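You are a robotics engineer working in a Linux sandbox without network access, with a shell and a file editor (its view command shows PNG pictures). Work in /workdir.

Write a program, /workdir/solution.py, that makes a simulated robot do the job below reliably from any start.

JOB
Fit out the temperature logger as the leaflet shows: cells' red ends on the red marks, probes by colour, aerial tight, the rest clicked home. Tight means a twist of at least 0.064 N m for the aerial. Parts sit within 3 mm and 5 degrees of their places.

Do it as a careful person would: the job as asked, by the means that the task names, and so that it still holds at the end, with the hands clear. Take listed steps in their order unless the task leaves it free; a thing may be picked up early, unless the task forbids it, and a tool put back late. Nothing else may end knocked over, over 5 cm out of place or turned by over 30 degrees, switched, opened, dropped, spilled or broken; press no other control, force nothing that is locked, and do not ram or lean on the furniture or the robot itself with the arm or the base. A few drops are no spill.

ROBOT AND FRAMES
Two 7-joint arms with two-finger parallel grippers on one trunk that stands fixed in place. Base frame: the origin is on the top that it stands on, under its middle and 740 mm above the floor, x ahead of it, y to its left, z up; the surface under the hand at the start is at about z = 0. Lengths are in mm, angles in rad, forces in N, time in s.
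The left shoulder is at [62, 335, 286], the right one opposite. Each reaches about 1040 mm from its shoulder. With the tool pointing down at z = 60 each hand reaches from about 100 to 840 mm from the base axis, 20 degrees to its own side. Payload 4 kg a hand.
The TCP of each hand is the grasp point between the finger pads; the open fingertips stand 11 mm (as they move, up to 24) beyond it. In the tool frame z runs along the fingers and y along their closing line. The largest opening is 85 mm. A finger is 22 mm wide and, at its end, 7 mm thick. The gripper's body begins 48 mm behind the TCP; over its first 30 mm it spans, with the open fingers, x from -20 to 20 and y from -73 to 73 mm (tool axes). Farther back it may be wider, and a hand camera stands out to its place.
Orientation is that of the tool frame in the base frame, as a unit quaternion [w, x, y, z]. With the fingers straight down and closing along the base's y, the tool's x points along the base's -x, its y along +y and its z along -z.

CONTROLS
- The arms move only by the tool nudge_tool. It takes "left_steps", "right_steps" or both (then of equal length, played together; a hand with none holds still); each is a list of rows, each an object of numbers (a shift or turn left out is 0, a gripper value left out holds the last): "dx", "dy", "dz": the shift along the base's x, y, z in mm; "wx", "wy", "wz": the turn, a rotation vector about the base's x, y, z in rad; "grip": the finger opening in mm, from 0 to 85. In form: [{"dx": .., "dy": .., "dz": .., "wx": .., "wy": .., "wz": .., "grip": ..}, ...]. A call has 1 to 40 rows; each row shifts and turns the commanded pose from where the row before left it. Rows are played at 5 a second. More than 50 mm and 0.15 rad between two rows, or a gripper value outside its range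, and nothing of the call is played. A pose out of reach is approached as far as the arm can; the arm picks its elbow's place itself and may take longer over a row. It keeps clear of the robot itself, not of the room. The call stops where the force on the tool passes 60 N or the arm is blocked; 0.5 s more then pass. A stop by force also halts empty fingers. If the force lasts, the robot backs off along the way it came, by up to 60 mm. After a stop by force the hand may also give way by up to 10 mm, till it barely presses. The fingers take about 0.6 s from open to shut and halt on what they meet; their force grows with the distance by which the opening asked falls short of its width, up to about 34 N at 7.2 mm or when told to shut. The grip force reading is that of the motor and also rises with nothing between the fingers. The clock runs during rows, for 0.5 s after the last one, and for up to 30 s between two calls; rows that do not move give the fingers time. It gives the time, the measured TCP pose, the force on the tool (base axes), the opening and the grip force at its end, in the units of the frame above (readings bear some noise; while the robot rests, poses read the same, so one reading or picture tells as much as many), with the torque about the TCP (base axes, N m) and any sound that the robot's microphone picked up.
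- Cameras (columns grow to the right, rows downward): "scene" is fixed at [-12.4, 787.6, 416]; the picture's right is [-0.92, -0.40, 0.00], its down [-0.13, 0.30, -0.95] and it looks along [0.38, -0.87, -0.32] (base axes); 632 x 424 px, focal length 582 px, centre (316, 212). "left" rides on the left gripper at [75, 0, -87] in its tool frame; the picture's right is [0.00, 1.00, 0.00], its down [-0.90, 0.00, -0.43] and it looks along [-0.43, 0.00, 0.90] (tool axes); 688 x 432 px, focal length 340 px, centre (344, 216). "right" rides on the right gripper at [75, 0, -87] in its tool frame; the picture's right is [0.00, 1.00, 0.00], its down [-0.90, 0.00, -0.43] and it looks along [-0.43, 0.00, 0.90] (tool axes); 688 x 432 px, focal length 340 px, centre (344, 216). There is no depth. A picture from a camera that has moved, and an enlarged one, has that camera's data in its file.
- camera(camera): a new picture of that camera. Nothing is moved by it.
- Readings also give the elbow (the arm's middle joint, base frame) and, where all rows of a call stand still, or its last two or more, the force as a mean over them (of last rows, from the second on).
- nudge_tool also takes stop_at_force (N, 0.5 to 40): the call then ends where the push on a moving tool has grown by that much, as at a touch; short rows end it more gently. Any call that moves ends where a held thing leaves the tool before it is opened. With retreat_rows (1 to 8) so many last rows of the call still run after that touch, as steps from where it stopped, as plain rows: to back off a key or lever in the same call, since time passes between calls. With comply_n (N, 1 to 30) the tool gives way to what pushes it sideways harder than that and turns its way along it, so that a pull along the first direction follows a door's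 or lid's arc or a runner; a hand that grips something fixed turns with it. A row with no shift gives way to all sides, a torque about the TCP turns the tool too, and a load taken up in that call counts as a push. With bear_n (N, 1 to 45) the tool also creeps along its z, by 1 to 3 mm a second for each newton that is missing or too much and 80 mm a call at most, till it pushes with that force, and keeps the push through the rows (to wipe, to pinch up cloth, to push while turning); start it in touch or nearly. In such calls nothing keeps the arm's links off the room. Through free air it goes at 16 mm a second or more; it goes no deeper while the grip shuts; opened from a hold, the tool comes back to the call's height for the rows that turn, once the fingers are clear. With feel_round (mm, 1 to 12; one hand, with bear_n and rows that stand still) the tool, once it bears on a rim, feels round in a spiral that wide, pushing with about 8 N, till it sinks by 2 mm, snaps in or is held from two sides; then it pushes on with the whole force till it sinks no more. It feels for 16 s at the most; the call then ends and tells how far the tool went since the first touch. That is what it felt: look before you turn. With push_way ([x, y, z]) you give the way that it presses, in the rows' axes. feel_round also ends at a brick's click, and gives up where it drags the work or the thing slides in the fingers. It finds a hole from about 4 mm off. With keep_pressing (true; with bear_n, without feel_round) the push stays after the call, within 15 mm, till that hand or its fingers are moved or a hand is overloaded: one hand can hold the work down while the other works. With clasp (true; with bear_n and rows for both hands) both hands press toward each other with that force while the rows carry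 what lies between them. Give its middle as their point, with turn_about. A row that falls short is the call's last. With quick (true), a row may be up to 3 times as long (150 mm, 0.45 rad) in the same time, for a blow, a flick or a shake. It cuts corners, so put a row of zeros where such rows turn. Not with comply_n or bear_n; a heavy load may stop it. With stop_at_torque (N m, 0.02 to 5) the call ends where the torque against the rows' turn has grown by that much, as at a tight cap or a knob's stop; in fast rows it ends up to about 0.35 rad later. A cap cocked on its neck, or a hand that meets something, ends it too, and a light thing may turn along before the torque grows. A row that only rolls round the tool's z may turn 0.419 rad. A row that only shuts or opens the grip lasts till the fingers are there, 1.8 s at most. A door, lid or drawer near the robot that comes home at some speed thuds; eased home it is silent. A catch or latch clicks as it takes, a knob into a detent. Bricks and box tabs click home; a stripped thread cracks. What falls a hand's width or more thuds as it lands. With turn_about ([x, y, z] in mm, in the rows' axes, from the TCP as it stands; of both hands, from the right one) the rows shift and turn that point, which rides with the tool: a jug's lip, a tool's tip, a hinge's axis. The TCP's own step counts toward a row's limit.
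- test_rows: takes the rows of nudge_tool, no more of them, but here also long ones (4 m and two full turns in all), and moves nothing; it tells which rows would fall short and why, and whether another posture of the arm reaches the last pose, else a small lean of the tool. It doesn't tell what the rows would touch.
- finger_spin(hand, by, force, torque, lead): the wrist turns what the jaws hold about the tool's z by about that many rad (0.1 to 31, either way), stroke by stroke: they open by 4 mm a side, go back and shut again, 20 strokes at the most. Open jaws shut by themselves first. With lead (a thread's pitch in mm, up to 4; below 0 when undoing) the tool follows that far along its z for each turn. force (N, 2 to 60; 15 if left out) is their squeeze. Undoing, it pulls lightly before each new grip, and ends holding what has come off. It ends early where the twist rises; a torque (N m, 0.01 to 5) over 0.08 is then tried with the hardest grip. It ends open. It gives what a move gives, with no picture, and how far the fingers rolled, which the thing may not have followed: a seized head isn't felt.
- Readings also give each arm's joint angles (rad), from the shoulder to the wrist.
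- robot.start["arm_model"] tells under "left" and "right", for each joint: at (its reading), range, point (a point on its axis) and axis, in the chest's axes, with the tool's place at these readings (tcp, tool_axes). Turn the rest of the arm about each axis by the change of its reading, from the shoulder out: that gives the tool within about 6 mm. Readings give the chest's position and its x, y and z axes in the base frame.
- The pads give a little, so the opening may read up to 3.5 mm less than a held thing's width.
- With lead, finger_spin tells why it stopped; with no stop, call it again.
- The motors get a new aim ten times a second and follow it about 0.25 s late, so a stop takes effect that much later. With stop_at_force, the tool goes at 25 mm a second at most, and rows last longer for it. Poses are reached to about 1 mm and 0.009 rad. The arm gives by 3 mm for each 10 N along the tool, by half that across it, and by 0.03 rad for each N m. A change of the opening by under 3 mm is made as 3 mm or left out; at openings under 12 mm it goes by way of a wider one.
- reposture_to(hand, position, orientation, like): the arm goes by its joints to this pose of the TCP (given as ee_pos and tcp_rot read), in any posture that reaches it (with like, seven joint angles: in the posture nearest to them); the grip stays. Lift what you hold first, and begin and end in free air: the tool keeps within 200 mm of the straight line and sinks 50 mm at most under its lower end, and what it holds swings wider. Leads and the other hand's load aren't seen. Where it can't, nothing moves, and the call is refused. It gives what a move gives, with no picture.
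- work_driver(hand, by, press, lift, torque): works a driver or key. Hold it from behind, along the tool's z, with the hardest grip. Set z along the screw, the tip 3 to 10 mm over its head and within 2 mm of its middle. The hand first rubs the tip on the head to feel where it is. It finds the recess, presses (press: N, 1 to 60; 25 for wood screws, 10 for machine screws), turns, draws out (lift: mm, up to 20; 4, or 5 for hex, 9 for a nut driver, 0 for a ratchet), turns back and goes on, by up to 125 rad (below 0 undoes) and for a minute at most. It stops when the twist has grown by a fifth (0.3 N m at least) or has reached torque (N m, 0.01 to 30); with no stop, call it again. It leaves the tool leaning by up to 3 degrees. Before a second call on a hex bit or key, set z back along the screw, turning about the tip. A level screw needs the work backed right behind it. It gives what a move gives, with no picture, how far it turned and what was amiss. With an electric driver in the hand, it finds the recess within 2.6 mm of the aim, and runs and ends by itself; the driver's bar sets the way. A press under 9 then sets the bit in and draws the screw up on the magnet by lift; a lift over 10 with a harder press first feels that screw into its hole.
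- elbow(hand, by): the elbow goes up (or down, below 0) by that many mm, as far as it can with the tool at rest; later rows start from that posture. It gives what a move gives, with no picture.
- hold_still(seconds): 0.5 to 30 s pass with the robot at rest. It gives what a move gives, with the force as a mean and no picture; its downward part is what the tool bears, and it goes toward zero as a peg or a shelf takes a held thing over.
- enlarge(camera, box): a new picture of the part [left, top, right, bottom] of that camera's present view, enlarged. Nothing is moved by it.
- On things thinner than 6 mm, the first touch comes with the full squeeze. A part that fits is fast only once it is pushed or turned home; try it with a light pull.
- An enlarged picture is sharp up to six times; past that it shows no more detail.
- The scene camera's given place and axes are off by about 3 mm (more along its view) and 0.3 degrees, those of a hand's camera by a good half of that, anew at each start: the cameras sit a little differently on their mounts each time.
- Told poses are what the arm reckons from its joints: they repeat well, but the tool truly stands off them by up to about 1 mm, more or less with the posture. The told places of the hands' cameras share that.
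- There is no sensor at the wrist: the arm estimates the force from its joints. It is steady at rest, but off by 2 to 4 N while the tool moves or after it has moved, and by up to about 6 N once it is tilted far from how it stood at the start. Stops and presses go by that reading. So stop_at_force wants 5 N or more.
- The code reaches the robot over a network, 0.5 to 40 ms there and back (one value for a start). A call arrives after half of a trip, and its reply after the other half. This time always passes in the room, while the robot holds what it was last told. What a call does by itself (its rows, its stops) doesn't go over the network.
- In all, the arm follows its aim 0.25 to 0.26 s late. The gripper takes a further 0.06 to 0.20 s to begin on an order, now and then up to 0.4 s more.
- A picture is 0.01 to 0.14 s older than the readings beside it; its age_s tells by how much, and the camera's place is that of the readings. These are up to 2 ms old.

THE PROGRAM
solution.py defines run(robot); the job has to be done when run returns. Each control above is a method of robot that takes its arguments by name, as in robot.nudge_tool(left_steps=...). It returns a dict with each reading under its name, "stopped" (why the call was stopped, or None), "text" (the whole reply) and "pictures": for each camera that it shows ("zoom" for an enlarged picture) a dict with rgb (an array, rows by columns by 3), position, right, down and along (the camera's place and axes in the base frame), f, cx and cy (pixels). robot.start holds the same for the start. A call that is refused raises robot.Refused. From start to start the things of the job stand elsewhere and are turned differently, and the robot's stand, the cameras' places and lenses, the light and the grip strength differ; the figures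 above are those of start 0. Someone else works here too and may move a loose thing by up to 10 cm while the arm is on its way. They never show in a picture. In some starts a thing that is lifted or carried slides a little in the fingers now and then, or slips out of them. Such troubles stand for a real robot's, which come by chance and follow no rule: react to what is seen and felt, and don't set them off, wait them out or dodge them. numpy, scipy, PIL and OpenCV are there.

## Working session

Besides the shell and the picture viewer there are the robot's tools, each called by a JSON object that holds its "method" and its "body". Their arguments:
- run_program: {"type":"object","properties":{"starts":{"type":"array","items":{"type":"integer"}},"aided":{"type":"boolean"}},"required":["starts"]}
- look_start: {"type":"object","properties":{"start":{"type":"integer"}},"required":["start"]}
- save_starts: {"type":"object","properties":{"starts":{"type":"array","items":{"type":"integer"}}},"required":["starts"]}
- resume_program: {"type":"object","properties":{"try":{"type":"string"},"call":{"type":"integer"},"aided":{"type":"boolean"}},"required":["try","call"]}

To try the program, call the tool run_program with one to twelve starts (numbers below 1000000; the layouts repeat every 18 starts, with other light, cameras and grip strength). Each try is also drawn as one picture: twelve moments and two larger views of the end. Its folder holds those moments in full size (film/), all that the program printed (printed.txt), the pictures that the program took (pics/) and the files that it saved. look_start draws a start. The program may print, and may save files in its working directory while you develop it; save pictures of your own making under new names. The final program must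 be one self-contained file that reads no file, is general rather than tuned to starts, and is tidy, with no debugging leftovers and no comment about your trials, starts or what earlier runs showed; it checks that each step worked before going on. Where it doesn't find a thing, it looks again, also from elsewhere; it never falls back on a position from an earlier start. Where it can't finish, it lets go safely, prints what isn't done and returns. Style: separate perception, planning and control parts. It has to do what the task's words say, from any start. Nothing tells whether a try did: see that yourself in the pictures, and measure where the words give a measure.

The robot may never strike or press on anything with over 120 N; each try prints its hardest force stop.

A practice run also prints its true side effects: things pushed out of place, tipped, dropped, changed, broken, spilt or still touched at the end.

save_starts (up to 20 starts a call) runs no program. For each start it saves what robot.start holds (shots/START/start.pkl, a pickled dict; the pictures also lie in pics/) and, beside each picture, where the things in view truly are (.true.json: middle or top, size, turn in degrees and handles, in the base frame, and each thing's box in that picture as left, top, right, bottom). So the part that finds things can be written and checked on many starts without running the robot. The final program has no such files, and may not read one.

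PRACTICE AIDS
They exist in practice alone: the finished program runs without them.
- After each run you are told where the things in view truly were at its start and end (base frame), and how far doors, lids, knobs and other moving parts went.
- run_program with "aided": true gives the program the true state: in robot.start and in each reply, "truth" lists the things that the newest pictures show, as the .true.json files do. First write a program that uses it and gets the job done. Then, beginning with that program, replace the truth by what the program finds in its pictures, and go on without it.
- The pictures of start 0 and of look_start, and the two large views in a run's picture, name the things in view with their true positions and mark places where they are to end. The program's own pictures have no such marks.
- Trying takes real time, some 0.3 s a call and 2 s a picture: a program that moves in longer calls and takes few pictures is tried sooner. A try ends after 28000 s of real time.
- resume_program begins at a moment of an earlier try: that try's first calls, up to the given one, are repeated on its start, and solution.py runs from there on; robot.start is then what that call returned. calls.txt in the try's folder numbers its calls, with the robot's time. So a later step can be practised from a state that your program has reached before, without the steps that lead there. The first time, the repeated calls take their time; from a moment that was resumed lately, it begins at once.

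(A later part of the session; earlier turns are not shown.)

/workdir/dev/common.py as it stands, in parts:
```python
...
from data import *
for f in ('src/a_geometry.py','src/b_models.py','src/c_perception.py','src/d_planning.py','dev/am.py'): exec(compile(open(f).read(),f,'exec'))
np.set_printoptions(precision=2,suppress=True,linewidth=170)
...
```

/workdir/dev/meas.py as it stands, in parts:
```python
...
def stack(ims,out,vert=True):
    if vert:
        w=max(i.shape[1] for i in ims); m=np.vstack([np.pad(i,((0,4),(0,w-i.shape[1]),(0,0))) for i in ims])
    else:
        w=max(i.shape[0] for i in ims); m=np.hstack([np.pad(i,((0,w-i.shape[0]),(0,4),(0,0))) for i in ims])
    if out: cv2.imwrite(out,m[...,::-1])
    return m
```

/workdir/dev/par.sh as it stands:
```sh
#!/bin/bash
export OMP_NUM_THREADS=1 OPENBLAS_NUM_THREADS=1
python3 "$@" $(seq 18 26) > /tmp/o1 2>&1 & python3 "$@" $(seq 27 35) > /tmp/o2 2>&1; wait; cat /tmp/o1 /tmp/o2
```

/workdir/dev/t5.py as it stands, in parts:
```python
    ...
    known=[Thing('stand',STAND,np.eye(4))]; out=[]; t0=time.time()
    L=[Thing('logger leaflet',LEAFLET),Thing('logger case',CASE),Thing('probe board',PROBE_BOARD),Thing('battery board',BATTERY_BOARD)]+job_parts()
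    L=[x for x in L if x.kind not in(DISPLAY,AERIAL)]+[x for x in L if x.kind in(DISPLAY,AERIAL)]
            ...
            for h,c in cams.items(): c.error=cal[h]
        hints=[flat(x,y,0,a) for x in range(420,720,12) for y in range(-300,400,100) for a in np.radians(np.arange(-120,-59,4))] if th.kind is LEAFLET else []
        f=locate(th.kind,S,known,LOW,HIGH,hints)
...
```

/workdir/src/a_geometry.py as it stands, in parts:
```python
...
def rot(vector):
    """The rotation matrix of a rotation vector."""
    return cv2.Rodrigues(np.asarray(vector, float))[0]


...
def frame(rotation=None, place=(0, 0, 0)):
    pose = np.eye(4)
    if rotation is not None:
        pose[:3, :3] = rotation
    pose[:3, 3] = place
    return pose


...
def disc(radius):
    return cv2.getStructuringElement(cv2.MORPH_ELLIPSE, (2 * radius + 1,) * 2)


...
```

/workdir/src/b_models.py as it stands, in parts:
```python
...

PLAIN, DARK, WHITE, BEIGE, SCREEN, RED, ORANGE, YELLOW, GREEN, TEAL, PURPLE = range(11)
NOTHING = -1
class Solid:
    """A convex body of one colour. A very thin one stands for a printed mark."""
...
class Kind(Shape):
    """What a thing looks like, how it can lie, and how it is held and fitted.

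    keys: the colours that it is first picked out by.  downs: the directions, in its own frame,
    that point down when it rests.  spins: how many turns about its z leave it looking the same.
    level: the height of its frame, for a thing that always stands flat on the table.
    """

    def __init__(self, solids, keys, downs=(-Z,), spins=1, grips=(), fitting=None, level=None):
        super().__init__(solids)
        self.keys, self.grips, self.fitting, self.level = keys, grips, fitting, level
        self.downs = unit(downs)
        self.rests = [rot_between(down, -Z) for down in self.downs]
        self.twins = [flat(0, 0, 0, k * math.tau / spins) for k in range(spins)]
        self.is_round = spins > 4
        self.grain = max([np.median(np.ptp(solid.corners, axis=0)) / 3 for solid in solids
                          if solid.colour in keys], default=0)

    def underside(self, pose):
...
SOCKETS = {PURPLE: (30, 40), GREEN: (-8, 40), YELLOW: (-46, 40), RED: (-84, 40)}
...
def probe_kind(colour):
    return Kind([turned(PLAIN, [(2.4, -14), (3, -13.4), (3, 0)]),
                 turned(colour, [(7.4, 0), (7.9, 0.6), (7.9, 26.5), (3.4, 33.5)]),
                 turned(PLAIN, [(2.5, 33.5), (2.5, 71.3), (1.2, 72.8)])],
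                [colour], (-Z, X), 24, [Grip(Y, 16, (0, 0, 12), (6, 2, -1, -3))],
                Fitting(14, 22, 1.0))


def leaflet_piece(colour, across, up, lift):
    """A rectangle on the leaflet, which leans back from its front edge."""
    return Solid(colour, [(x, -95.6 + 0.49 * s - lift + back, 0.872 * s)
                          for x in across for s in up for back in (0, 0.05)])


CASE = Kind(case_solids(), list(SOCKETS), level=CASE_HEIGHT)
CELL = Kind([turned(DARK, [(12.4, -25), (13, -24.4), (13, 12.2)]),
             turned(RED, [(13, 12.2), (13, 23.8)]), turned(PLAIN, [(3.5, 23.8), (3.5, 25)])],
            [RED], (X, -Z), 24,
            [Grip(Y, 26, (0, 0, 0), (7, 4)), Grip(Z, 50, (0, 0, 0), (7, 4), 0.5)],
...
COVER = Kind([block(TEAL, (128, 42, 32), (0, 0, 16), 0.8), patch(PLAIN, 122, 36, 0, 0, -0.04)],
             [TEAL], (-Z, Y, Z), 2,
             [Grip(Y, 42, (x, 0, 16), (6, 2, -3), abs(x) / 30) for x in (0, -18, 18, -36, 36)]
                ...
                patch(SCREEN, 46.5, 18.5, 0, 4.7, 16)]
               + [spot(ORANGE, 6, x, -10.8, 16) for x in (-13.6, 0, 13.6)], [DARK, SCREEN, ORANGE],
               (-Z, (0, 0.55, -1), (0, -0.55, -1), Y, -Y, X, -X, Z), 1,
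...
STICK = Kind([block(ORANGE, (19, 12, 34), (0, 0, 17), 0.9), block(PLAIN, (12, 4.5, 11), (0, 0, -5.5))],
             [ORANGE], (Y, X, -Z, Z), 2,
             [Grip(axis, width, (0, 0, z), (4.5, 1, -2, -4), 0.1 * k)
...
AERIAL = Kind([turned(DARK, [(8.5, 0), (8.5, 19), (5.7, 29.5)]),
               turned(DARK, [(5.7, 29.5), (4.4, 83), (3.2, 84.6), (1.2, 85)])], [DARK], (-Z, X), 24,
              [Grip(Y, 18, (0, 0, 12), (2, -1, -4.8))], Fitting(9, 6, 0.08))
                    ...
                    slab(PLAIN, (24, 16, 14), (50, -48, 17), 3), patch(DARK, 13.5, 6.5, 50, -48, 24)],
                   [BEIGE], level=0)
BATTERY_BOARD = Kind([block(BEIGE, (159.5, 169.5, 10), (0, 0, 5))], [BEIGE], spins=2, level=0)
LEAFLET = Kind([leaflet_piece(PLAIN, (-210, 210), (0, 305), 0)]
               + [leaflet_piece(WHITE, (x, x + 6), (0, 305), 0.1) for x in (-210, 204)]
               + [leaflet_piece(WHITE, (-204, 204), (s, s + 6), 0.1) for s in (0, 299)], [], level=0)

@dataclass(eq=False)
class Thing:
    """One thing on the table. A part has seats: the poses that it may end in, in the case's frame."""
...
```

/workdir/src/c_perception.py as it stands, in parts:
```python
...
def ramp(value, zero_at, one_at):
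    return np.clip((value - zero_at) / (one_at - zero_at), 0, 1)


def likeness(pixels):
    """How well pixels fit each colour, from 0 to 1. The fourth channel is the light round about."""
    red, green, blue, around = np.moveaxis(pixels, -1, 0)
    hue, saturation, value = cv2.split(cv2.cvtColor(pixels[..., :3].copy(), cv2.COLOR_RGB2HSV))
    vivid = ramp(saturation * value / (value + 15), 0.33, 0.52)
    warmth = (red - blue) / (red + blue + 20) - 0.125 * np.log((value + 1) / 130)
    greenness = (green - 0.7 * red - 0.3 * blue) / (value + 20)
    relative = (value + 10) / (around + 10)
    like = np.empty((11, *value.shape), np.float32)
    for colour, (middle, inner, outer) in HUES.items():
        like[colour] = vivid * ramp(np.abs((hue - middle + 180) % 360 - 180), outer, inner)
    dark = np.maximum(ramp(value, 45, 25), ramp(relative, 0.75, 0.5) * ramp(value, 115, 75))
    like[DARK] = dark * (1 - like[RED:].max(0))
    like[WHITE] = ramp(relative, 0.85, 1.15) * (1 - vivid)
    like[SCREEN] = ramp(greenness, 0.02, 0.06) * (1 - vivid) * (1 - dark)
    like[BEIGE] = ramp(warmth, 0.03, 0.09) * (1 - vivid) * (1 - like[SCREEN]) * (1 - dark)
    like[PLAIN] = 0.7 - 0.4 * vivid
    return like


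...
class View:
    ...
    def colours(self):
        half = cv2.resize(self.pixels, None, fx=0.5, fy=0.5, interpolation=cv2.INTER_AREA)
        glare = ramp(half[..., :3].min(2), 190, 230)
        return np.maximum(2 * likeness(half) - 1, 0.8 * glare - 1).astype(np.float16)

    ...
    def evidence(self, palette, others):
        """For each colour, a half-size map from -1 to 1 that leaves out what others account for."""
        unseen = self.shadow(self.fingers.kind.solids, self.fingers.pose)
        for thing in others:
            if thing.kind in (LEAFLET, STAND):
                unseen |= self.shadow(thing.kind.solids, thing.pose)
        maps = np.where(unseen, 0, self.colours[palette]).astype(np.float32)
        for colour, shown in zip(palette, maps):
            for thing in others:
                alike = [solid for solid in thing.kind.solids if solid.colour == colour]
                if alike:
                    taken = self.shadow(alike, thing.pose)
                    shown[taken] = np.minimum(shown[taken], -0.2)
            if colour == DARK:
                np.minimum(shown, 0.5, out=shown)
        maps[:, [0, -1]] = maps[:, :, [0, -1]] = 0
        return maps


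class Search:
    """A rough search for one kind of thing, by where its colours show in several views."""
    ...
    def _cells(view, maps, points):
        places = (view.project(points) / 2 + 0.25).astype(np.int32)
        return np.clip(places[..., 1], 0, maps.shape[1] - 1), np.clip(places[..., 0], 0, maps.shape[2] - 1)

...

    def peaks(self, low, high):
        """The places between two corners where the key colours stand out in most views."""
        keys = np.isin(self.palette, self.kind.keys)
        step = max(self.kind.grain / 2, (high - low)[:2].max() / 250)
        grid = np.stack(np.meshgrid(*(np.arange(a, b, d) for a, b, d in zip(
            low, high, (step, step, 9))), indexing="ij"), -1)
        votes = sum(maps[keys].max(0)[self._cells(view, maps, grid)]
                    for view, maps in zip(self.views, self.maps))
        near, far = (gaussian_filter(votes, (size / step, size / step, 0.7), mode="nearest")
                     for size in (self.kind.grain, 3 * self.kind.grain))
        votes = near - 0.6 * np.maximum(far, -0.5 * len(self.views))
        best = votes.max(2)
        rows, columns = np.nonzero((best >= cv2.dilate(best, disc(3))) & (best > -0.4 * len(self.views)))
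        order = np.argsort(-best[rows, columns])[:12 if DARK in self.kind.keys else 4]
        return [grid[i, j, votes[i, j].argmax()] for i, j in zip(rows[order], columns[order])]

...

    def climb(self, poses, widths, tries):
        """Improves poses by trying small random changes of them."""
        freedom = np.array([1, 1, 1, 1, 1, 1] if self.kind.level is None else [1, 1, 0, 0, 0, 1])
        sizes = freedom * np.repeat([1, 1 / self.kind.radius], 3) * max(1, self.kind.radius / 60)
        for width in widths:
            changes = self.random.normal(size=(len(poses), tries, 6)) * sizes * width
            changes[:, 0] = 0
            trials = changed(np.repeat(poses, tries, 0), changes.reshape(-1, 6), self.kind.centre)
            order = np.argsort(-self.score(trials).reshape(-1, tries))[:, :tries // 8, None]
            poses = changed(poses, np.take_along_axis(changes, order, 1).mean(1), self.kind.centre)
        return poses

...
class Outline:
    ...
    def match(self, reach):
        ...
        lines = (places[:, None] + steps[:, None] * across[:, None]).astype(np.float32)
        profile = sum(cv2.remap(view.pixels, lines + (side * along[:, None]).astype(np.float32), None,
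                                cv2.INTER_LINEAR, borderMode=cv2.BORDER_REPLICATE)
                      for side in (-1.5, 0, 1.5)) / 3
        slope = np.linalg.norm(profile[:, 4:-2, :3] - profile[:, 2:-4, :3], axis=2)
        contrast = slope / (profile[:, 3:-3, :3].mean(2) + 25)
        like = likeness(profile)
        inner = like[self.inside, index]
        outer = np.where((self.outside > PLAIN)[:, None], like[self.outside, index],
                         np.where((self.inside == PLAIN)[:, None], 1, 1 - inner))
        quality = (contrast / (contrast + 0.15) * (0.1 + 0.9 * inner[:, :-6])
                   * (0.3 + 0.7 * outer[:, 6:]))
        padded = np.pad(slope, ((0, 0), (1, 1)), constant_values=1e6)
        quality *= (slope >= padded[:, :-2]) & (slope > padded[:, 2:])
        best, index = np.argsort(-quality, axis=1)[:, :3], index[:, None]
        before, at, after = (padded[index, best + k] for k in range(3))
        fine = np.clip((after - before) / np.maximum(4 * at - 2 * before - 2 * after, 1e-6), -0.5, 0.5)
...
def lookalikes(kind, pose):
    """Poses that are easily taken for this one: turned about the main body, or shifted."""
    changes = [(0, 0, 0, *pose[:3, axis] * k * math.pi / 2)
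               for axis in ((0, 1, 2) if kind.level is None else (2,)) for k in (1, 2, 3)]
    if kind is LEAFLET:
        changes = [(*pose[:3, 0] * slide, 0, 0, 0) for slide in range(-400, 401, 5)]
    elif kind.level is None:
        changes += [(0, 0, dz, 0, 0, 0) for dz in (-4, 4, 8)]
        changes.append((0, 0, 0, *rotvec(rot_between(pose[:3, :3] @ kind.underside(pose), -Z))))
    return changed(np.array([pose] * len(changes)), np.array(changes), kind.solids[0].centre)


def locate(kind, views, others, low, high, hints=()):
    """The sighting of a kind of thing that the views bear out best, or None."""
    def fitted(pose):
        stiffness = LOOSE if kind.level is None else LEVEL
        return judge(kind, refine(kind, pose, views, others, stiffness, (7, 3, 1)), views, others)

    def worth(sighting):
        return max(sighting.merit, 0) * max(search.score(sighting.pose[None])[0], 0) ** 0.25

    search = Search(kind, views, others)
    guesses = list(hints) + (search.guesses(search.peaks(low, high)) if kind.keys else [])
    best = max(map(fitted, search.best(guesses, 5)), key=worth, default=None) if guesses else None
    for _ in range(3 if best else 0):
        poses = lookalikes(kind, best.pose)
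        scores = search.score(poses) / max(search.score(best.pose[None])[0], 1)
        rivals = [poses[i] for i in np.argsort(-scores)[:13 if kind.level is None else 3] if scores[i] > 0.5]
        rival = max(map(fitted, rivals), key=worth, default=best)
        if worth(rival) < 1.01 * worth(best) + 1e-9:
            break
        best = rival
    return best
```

View /workdir/view/a.png

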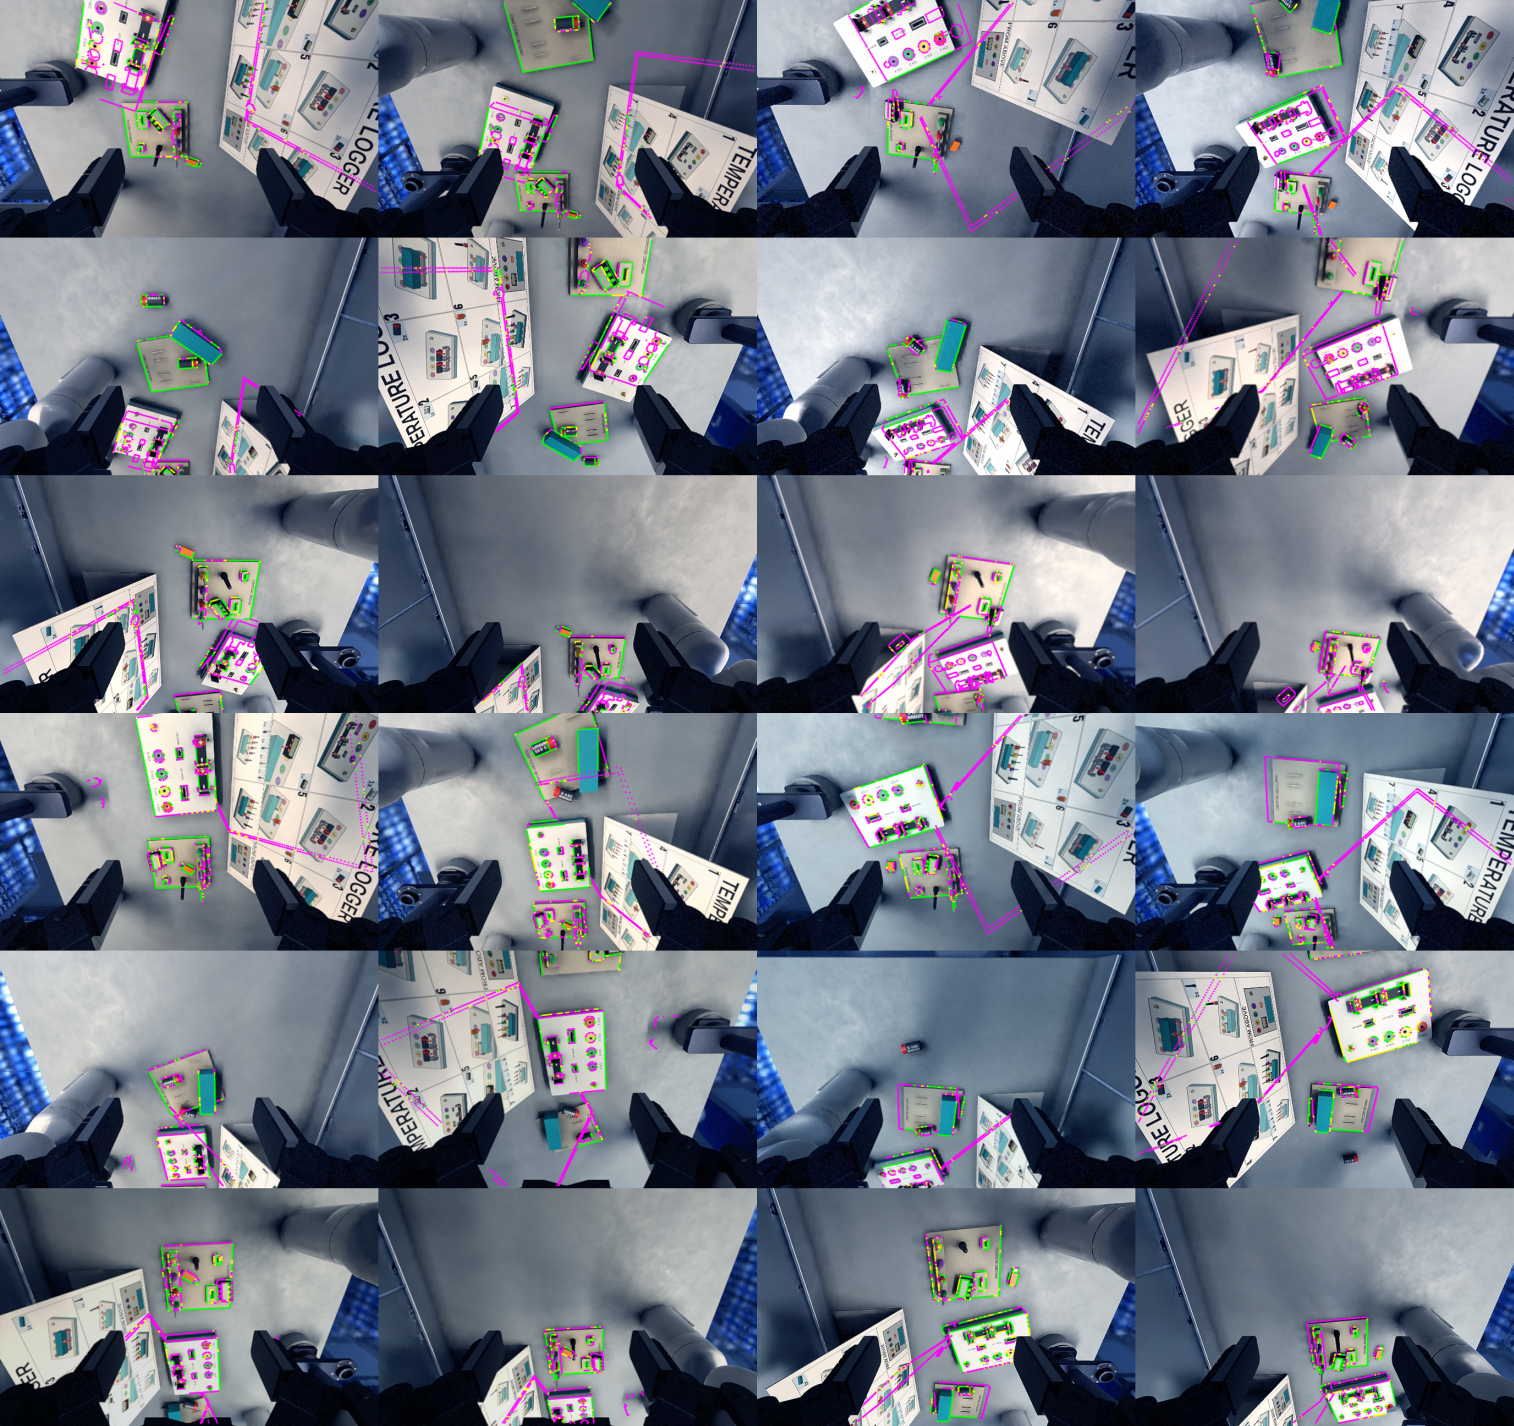

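```bash
cd /workdir && python3 - <<'EOF'
s=open('src/b_models.py').read()
s=s.replace("PLAIN, DARK, WHITE, BEIGE, SCREEN, RED, ORANGE, YELLOW, GREEN, TEAL, PURPLE = range(11)","PLAIN, PRINT, DARK, WHITE, BEIGE, SCREEN, RED, ORANGE, YELLOW, GREEN, TEAL, PURPLE = range(12)")
s=s.replace('''        self.grain = max([np.median(np.ptp(solid.corners, axis=0)) / 3 for solid in solids
                          if solid.colour in keys], default=0)
''','')
s=s.replace("keys: the colours that it is first picked out by.","keys: groups of colours that it is first picked out by.")
s=s.replace("[colour], (-Z, X), 24","[[colour]], (-Z, X), 24").replace("list(SOCKETS), level","[[PURPLE], [GREEN], [YELLOW]], level").replace("[RED], (X, -Z)","[[RED]], (X, -Z)")
s=s.replace("[TEAL], (-Z","[[TEAL]], (-Z").replace("[DARK, SCREEN, ORANGE],","[[DARK, SCREEN, ORANGE], [SCREEN]],").replace("[ORANGE], (Y","[[ORANGE]], (Y").replace("[DARK], (-Z, X)","[[DARK]], (-Z, X)").replace("[BEIGE], level","[[BEIGE]], level").replace("[BEIGE], spins","[[BEIGE]], spins")
s=s.replace("leaflet_piece(PLAIN","leaflet_piece(PRINT")
open('src/b_models.py','w').write(s)
s=open('src/c_perception.py').read()
s=s.replace("np.empty((11, *value.shape)","np.empty((12, *value.shape)").replace("like[PLAIN] = 0.7 - 0.4 * vivid","like[PLAIN] = like[PRINT] = 0.7 - 0.4 * vivid")
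s=s.replace('''        glare = ramp(half[..., :3].min(2), 190, 230)
        return np.maximum(2 * likeness(half) - 1, 0.8 * glare - 1).astype(np.float16)''','''        like, grey = likeness(half), half[..., :3].mean(2)
        lines = ramp(cv2.morphologyEx(grey, cv2.MORPH_BLACKHAT, disc(2)) / (grey + 30), 0.06, 0.15)
        like[PRINT] = ramp(cv2.GaussianBlur(lines, (0, 0), 6), 0.01, 0.07)
        glare = ramp(half[..., :3].min(2), 190, 230)
        return np.maximum(2 * like - 1, 0.8 * glare - 1).astype(np.float16)''')
s=s.replace('''alike = [solid for solid in thing.kind.solids if solid.colour == colour]''','''alike = [solid for solid in thing.kind.solids if colour in (solid.colour, PRINT)]''')
s=s.replace("(self.outside > PLAIN)","(self.outside > PRINT)")
a=s.index("    def peaks"); b=s.index("    def climb")
s=s[:a]+'''    def peaks(self, key, low, high):
        """The places between two corners where the key colours stand out in most views."""
        grain = max(np.median(np.ptp(solid.corners, axis=0)) / 3
                    for solid in self.kind.solids if solid.colour in key)
        step = max(grain / 2, (high - low)[:2].max() / 250)
        grid = np.stack(np.meshgrid(*(np.arange(a, b, d) for a, b, d in zip(
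            low, high, (step, step, 9))), indexing="ij"), -1)
        votes = sum(maps[np.isin(self.palette, key)].max(0)[self._cells(view, maps, grid)]
                    for view, maps in zip(self.views, self.maps))
        near, far = (gaussian_filter(votes, (size / step, size / step, 0.7), mode="nearest")
                     for size in (grain, 3 * grain))
        votes = near - 0.8 * far
        best = votes.max(2)
        rows, columns = np.nonzero((best >= cv2.dilate(best, disc(3))) & (best > 0))
        order = np.argsort(-best[rows, columns])[:12 if DARK in key else 5]
        return [grid[i, j, votes[i, j].argmax()] for i, j in zip(rows[order], columns[order])]

    def guesses(self, key, places):
        """Every way of lying that puts the key colours on one of the places."""
        points, normals, areas, colours = self.kind.flecks
        poses = []
        for rest in self.kind.rests:
            weights = areas * np.isin(colours, key) * np.maximum(normals @ rest[2] + 0.5, 1e-6)
            anchor = weights @ points / weights.sum()
            spun = self.kind.is_round and abs(rest[2, 2]) > 0.9
            count = 1 if spun else 24 if self.kind.level is None else 72
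            for yaw in np.arange(count) * math.tau / count:
                rotation = rot(Z * yaw) @ rest
                poses += [frame(rotation, place - rotation @ anchor) for place in places]
        return poses

'''+s[b:]
s=s.replace("guesses = list(hints) + (search.guesses(search.peaks(low, high)) if kind.keys else [])","guesses = sum((search.guesses(key, search.peaks(key, low, high)) for key in kind.keys), list(hints))")
s=s.replace("stiffness, (7, 3, 1)), views","stiffness, reaches), views").replace("    search = Search(kind, views, others)\n    guesses","    search, reaches = Search(kind, views, others), (max(7, kind.radius / 14), 3, 1)\n    guesses")
open('src/c_perception.py','w').write(s)
s=open('dev/t5.py').read()
s=s.replace("L=[Thing('logger leaflet',LEAFLET),Thing('logger case',CASE),","L=[Thing('logger case',CASE),Thing('logger leaflet',LEAFLET),")
s=s.replace("for x in range(420,720,12) for y in range(-300,400,100) for a in np.radians(np.arange(-120,-59,4))","for x in range(400,760,25) for y in range(-400,401,50) for a in np.radians(np.arange(-130,-49,8))")
open('dev/t5.py','w').write(s)
EOF
dev/par.sh dev/t5.py
```

```text
18 31s 0.61 [logger leaflet 48 4° 0.06] 0.46 0.47 0.47 [second cell 8 0° 0.55] 0.70 0.57 0.52 0.55 0.53 0.56 [display 418 143° 0.22] 0.85
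19 28s 0.55 0.38 0.51 0.58 0.63 [second cell 566 20° 0.17] 0.64 0.63 [purple probe 26 102° 0.20] [green probe 170 12° 0.21] 0.56 0.45 0.48 [aerial 306 91° 0.42]
20 32s 0.47 0.40 0.38 0.42 [first cell 5 26° 0.37] 0.43 0.68 0.51 [purple probe 526 12° 0.07] [green probe 460 6° 0.02] 0.47 0.45 [display 279 127° 0.13] [aerial 108 79° 0.48]
21 25s 0.51 0.38 0.47 [battery board 52 0° 0.19] 0.53 [second cell 11 0° 0.48] 0.74 0.53 [purple probe 325 11° 0.10] 0.62 0.44 0.51 0.50 [aerial 336 93° 0.45]
22 26s 0.57 0.40 0.47 [battery board 47 0° 0.31] 0.50 0.45 0.76 0.53 0.52 0.58 0.53 0.55 0.50 0.82
23 19s 0.50 0.41 0.41 0.35 0.45 [second cell 10 3° 0.35] 0.71 0.52 [purple probe 157 6° 0.16] [green probe 100 11° 0.19] 0.44 0.39 0.38 [aerial 354 94° 0.47]
24 22s 0.55 0.40 0.46 0.47 [first cell 9 0° 0.53] 0.42 0.67 0.60 0.50 [green probe 327 14° 0.02] 0.56 0.52 0.46 0.84
25 23s 0.57 0.38 [probe board 534 1° 0.26] [battery board 533 3° 0.50] 0.58 0.51 0.70 0.60 0.49 0.60 0.52 0.59 0.47 0.86
26 25s 0.53 [logger leaflet 53 0° 0.08] 0.34 0.37 0.54 0.45 0.71 0.58 0.51 0.52 0.51 0.55 [display 166 49° 0.05] 0.80
27 23s 0.50 0.37 0.49 0.56 [first cell 8 2° 0.51] [second cell 6 18° 0.37] 0.73 [memory stick 9 15° 0.59] [purple probe 24 98° 0.27] 0.59 0.47 0.62 0.59 0.86
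28 32s 0.58 [logger leaflet 41 0° 0.09] 0.44 0.40 0.52 0.57 0.79 0.55 0.54 0.58 0.52 0.56 [display 304 59° 0.26] 0.85
29 35s 0.49 0.37 0.45 0.57 0.47 0.50 0.72 0.58 0.50 0.57 0.54 0.56 0.49 0.82
30 24s 0.57 0.41 0.46 0.51 0.54 0.49 0.74 0.63 [purple probe 155 11° 0.13] 0.55 [yellow probe 25 99° 0.36] 0.56 0.41 [aerial 340 87° 0.40]
31 26s 0.52 0.43 0.50 0.45 0.42 [second cell 362 1° 0.23] 0.72 0.58 [purple probe 244 10° 0.14] 0.59 0.37 [red probe 671 13° 0.31] 0.42 [aerial 300 91° 0.44]
32 24s 0.53 0.40 0.42 0.49 0.53 [second cell 7 2° 0.49] 0.70 0.65 [purple probe 275 3° 0.17] 0.54 [yellow probe 27 95° 0.21] [red probe 329 13° 0.02] 0.34 [aerial 85 87° 0.32]
33 29s [logger case 6 0° 0.45] 0.42 0.46 [battery board 30 0° 0.36] 0.54 [second cell 6 6° 0.41] 0.72 0.58 0.41 0.64 0.49 0.56 0.47 0.83
34 29s 0.50 0.30 0.41 0.56 [first cell 10 2° 0.51] 0.33 0.77 0.69 0.44 0.50 0.56 0.52 0.40 [aerial 278 91° 0.43]
35 24s 0.36 [logger leaflet 114 23° 0.06] 0.47 0.50 0.49 0.39 0.69 0.57 [purple probe 5 16° 0.42] [green probe 157 90° 0.06] 0.49 [red probe 190 89° 0.04] 0.31 [aerial 8 0° 0.82]
```

View /workdir/view/s20.png

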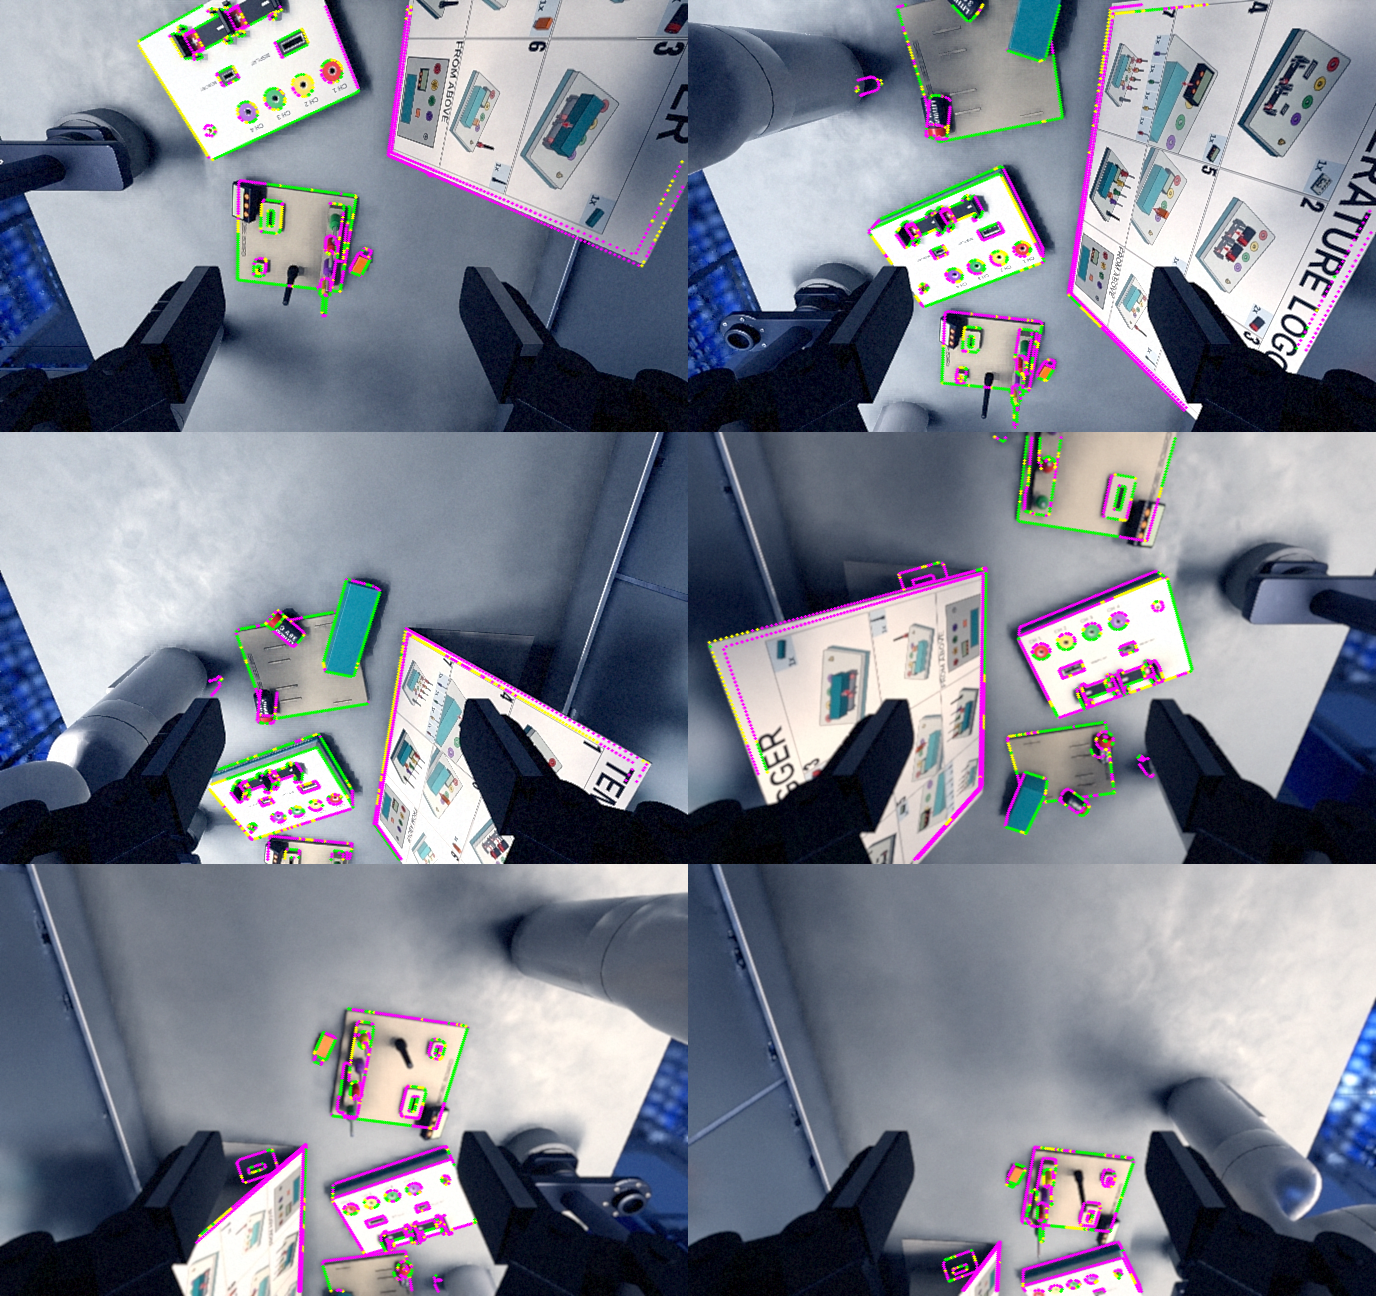

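```bash
cd /workdir && python3 - <<'EOF'
s=open('src/b_models.py').read()
a=s.index('def leaflet_piece'); b=s.index('CASE = Kind')
s=s[:a]+s[b:]
a=s.index('LEAFLET = '); b=s.index('@dataclass(eq=False)')
s=s[:a]+'''LEAFLET = Kind([Solid(PRINT, [(x, y + back, z) for x in (-210, 210) for back in (0, 0.5)
                              for y, z in ((-95.6, 0), (53.9, 266))])], [], level=0)


'''+s[b:]
open('src/b_models.py','w').write(s)
s=open('src/c_perception.py').read()
s=s.replace("like[PLAIN] = like[PRINT] = 0.7","like[PLAIN] = 0.7").replace("like[WHITE] = ramp","like[WHITE] = like[PRINT] = ramp")
s=s.replace("for slide in range(-400, 401, 5)]","for slide in (-140, -70, 70, 140)]")
s=s.replace("(max(7, kind.radius / 14), 3, 1)","(50, 15, 3, 1) if kind is LEAFLET else (max(7, kind.radius / 7), 3, 1)")
s=s.replace('''        votes = sum(maps[np.isin(self.palette, key)].max(0)[self._cells(view, maps, grid)]
                    for view, maps in zip(self.views, self.maps))
''','''        shown = np.array([maps[np.isin(self.palette, key)].max(0)[self._cells(view, maps, grid)]
                          for view, maps in zip(self.views, self.maps)])
        votes = np.maximum(shown, 0).sum(0) ** 2 / (1 + np.abs(shown).sum(0))
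''')
s=s.replace("& (best > 0))","& (best > 0.02 * best.max()))")
open('src/c_perception.py','w').write(s)
EOF
dev/par.sh dev/t5.py
```

```text
18 33s 0.61 0.76 0.46 0.47 0.46 [second cell 8 1° 0.56] 0.69 0.57 0.51 0.54 0.54 0.59 [display 413 80° 0.12] [aerial 333 94° 0.50]
19 31s 0.55 0.64 0.51 0.58 0.64 0.57 0.64 0.63 0.43 0.56 0.55 0.48 0.47 [aerial 278 92° 0.43]
20 31s 0.47 0.70 0.38 0.42 [first cell 5 28° 0.37] 0.44 0.68 0.51 0.39 0.45 0.48 0.51 [display 281 129° 0.10] [aerial 149 81° 0.36]
21 27s 0.51 0.63 0.47 [battery board 48 178° 0.11] 0.51 [second cell 11 0° 0.46] 0.72 0.53 0.40 0.61 0.45 0.50 [display 401 73° 0.12] [aerial 368 92° 0.45]
22 31s 0.57 0.72 0.47 0.46 0.49 0.49 0.76 0.52 0.51 0.59 0.56 0.56 0.51 0.82
23 34s 0.50 0.77 0.41 0.35 0.45 [second cell 10 3° 0.35] 0.71 0.52 0.35 0.53 0.50 0.49 0.38 [aerial 357 92° 0.48]
24 27s 0.55 0.68 0.46 0.50 [first cell 9 0° 0.53] [second cell 5 16° 0.32] 0.67 0.60 0.50 0.55 0.56 0.52 0.46 0.84
25 27s 0.57 0.67 [probe board 534 1° 0.27] [battery board 533 4° 0.51] 0.58 0.51 0.70 0.60 0.50 0.60 0.52 0.58 0.47 0.86
26 29s 0.53 0.70 0.44 0.40 0.54 0.46 0.71 0.58 0.50 0.51 0.52 0.53 [display 112 56° 0.37] [aerial 356 70° 0.30]
27 26s 0.50 0.56 0.49 0.55 [first cell 8 2° 0.52] [second cell 5 18° 0.37] 0.73 0.57 0.49 0.59 0.51 0.61 0.59 0.86
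28 31s 0.58 0.66 0.44 0.40 [first cell 3 12° 0.48] 0.57 0.79 0.55 0.53 0.56 0.53 0.57 [display 356 136° 0.17] [aerial 299 92° 0.45]
29 34s 0.49 0.59 0.45 0.58 [first cell 10 0° 0.46] 0.49 0.72 0.59 0.50 0.57 0.53 0.55 0.49 0.82
30 34s 0.57 0.63 0.47 0.51 0.56 0.51 0.74 0.63 0.44 0.56 0.56 0.57 0.41 [aerial 327 89° 0.39]
31 27s 0.52 0.75 0.50 0.45 [first cell 12 5° 0.40] 0.44 0.71 0.58 0.38 0.58 0.48 0.43 0.42 [aerial 298 90° 0.47]
32 29s 0.53 0.61 0.42 0.49 0.53 [second cell 7 2° 0.50] 0.63 0.65 0.31 0.56 [yellow probe 25 85° 0.21] 0.43 0.34 [aerial 99 93° 0.35]
33 29s [logger case 6 0° 0.45] 0.73 0.46 0.54 0.54 [second cell 6 5° 0.41] 0.72 0.58 0.43 0.64 0.52 0.57 0.47 0.83
34 29s 0.50 0.45 0.42 0.55 [first cell 10 3° 0.50] 0.34 0.76 0.69 0.45 0.50 0.55 0.51 0.40 [aerial 278 91° 0.43]
35 31s 0.36 0.53 0.44 0.50 0.49 0.39 0.69 0.57 0.44 0.53 0.48 0.51 0.31 [aerial 7 0° 0.81]
```

```bash
cd /workdir && df -h . | tail -1; grep -v "^  push" runs/009_start0/printed.txt | cut -c1-330 | head -70; grep "^  push" runs/009_start0/printed.txt | awk '{print $1,$4,$8,$9}' | tr '\n' ';' | cut -c1-2500
```

```text
/dev/vda        252G  2.8G   79G   4% /
  grip 0 25.5 34.0
goal [297.64 -12.99  65.9 ]
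  touch [298.2 -13.6  73.8] F [-1.2, 1.1, -1.1] T [-0.15, -0.29, 0.16] t 39.6 stopped in row 14 (left hand): the force
   EXTRA {'heard': 'snap'}
  relax [298.3 -14.   64.6] F [-0.6, 0.7, 8.3] T [0.03, 0.04, 0.21] t 57.5 
  grip 36 36.3 0.1
  SHORT left [296.7 -12.4 142. ] [297.64 -12.99 145.9 ] 0.0023386285794907975 None [0.887, 0.459, -0.103, 1.855, 0.058, 0.831, 0.73]
[([299.0, -13.0, 49.0], -100.0, 0), ([263.0, 113.0, 13.0], 163.0, 12)] [297.64 -12.99  49.2 ]
  grip 0 25.9 34.0
goal [307.61  43.13  65.9 ]
  touch [308.4  44.3  73.8] F [0.2, 3.0, -2.0] T [0.02, -0.27, 0.05] t 84.8 stopped in row 13 (left hand): the force
   EXTRA {'heard': 'snap'}
  relax [308.4  43.6  61.7] F [0.2, 3.1, 6.7] T [0.0, -0.09, 0.04] t 105.0 
  grip 36 36.3 0.0
  SHORT left [307.1  43.2 143.1] [307.61  43.13 145.9 ] 0.005676553176360115 None [0.74, 0.393, -0.154, 1.97, 0.082, 0.787, 0.81]
[([299.0, -13.0, 49.0], -100.0, 0), ([309.0, 43.0, 49.0], -100.0, 22)] [307.61  43.13  49.2 ]
  grip 0 42.9 34.0
goal [302.63  15.07  68.4 ]
  touch [303.6  15.1  70.3] F [-1.0, 0.8, -0.8] T [-0.02, -0.16, 0.02] t 158.6 stopped in row 20 (left hand): the force
   EXTRA {'heard': 'snap'}
  relax [303.4  15.4  68.5] F [-1.5, 2.4, 7.6] T [0.08, 0.01, -0.06] t 170.9 
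  grip 56 57.0 0.1
  SHORT left [301.9  14.1 144.6] [302.63  15.07 148.4 ] 0.004750723571893832 None [0.679, 0.442, -0.323, 1.906, 0.19, 0.822, 0.644]
[([304.0, 15.0, 52.0], -100.0, 0)] [302.63  15.07  52.2 ]
ease 0.5939525321052129 0.5999995834936179
  grip 0 54.0 33.6
  SHORT right [355.4  57.1 171.8] [357.53  61.18 170.  ] 0.026161759246822663 None [0.843, 0.538, -0.112, 1.599, 0.066, 0.984, -1.14]
   EXTRA {'stops so far': '1, the hardest at 60 N'}
  SHORT right [361.5  58.7 147.3] [357.53  61.18  97.74] 0.06472077519391677 stopped in row 2 (right hand): the force on the tool passed its limit at 60 N (the readings are from after the stop); the commanded pose is now the measured one [0.827, 0.557, -0.11, 1.656, 0.061, 0.869, -1.136]
   EXTRA {'stops so far': '1, the hardest at 60 N'}
   EXTRA {'stops so far': '1, the hardest at 60 N'}
   EXTRA {'stops so far': '1, the hardest at 60 N'}
   EXTRA {'stops so far': '1, the hardest at 60 N'}
   EXTRA {'stops so far': '1, the hardest at 60 N'}
   EXTRA {'stops so far': '1, the hardest at 60 N'}
goal [357.53  61.18  57.74]
   EXTRA {'stops so far': '1, the hardest at 60 N'}
  touch [358.1  61.8  70.6] F [1.2, 0.9, 0.8] T [0.03, -0.06, 0.01] t 234.5 stopped in row 6 (right hand): the force
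   EXTRA {'stops so far': '1, the hardest at 60 N'}
   EXTRA {'stops so far': '1, the hardest at 60 N'}
   EXTRA {'stops so far': '1, the hardest at 60 N'}
   EXTRA {'stops so far': '1, the hardest at 60 N'}
   EXTRA {'stops so far': '1, the hardest at 60 N'}
   EXTRA {'stops so far': '1, the hardest at 60 N'}
   EXTRA {'stops so far': '1, the hardest at 60 N'}
   EXTRA {'stops so far': '1, the hardest at 60 N'}
   EXTRA {'heard': 'snap', 'stops so far': '1, the hardest at 60 N'}
   EXTRA {'stops so far': '1, the hardest at 60 N'}
   EXTRA {'stops so far': '1, the hardest at 60 N'}
   EXTRA {'stops so far': '1, the hardest at 60 N'}
   EXTRA {'stops so far': '1, the hardest at 60 N'}
   EXTRA {'stops so far': '1, the hardest at 60 N'}
   EXTRA {'stops so far': '1, the hardest at 60 N'}
  relax [358.4  61.3  63.7] F [2.0, -0.4, 12.8] T [-0.34, 0.16, 0.0] t 251.3 
   EXTRA {'stops so far': '1, the hardest at 60 N'}
   EXTRA {'stops so far': '1, the hardest at 60 N'}
  grip 64 64.0 0.0
   EXTRA {'stops so far': '1, the hardest at 60 N'}
  SHORT right [355.1  58.2 126.7] [357.53  61.18 137.74] 0.01903607710169001 None [0.866, 0.623, -0.087, 1.606, 0.068, 0.934, -1.152]
   EXTRA {'stops so far': '1, the hardest at 60 N'}
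[([359.0, 61.0, 40.0], -100.0, 0)] [357.53  61.18  38.2 ]
   EXTRA {'stops so far': '2, the hardest at 60 N'}
  SHORT right [349.9  49.5 147. ] [355.3  58.2 190. ] 0.13699629177593375 stopped in row 2 (right hand): the arm was blocked (hand on the other arm); the commanded pose is now the measured one [0.894, 0.663, -0.073, 1.463, 0.08, 1.173, -1.168]
   EXTRA {'stops so far': '2, the hardest at 60 N'}
   EXTRA {'stops so far': '2, the hardest at 60 N'}
   EXTRA {'stops so far': '2, the hardest at 60 N'}
  SHORT right [ 374.9 -209.8   53.1] [ 372.25 -211.37   40.57] 0.043959991678303785 None [0.632, 0.522, 0.326, 2.248, -0.368, 0.382, -2.101]
   EXTRA {'stops so far': '3, the hardest at 76 N'}
  SHORT right [ 376.2 -208.8   52.8] [ 372.25 -211.37   35.57] 0.06536544472537466 stopped in row 1 (right hand): the force on the tool passed its limit at 76 N (the readings are from after the stop); the commanded pose is now the measured one [0.653, 0.52, 0.34, 2.258, -0.377, 0.358, -2.108]
   EXTRA {'stops so far': '3, the hardest at 76 N'}
push0 73.8] 1.5] T;push1 73.7] 3.6] T;push2 71.7] 4.8] T;push3 71.1] 5.0] T;push4 69.4] 5.0] T;push5 67.9] 4.6] T;push6 66.9] 5.2] T;push7 66.1] 7.4] T;push8 66.1] 8.7] T;push9 66.1] 13.0] T;push10 66.1] 15.3] T;push11 66. 4.1, 19.7];push12 66. 4.5, 21.8];push13 65.9] 23.9] T;push14 64.6] 25.8] T;push0 73.8] -0.3] T;push1 73.1] 3.2] T;push2 72.7] 4.4] T;push3 72. 5.1, 6.0];push4 69.8] 4.7] T;push5 68.4] 4.9] T;push6 67.2] 5.4] T;push7 65.9] 5.5] T;push8 65.2] 7.0] T;push9 65.2] 10.0] T;push10 65.2] 14.7] T;push11 65.1] 17.1] T;push12 65.1] 19.4] T;push13 64.9] 23.3] T;push14 63.4] 22.5] T;push15 62.9] 24.7] T;push16 61.7] 25.3] T;push0 70.3] 1.3] T;push1 70.2] 5.9] T;push2 70.1] 8.2] T;push3 70.1] 10.5] T;push4 70. 4.1, 15.0];push5 69.2] 14.8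] T;push6 69.2] 16.9] T;push7 69.2] 21.5] T;push8 69.2] 23.8] T;push9 68.5] 27.1] T;push0 70.6] 2.6] T;push1 70.3] 6.2] T;push2 70.2] 8.2] T;push3 70.1] 10.1] T;push4 70.1] 12.5] T;push5 70. -3.6, 16.3];push6 69.9] 18.1] T;push7 69.8] 20.8] T;push8 64.3] 14.7] T;push9 64.3] 16.5] T;push10 64.2] 20.3] T;push11 64.2] 22.1] T;push12 63.8] 24.2] T;push13 63.7] 26.1] T;push0 61.8] 4.3] T;push1 61.8] 8.6] T;push2 61.8] 10.7] T;push3 61.8] 12.8] T;push4 61.7] 17.1] T;push5 61.7] 19.2] T;push6 61.7] 23.4] T;push7 61.7] 25.6] T;push0 68.8] 4.6] T;push1 68.7] 6.4] T;push2 68. -0.7, 8.7];push3 68.2] 10.2] T;push4 67.5] 12.2] T;push5 67.3] 13.2] T;push6 67.2] 15.8] T;push7 65.3] 15.4] T;push8 65.1] 16.3] T;push9 63.9] 15.9] T;push10 59.4] 12.4] T;push11 59.4] 14.8] T;push12 59.4] 16.8] T;push13 59.4] 21.2] T;push14 59.4] 23.2] T;push15 59.4] 25.1] T;
```

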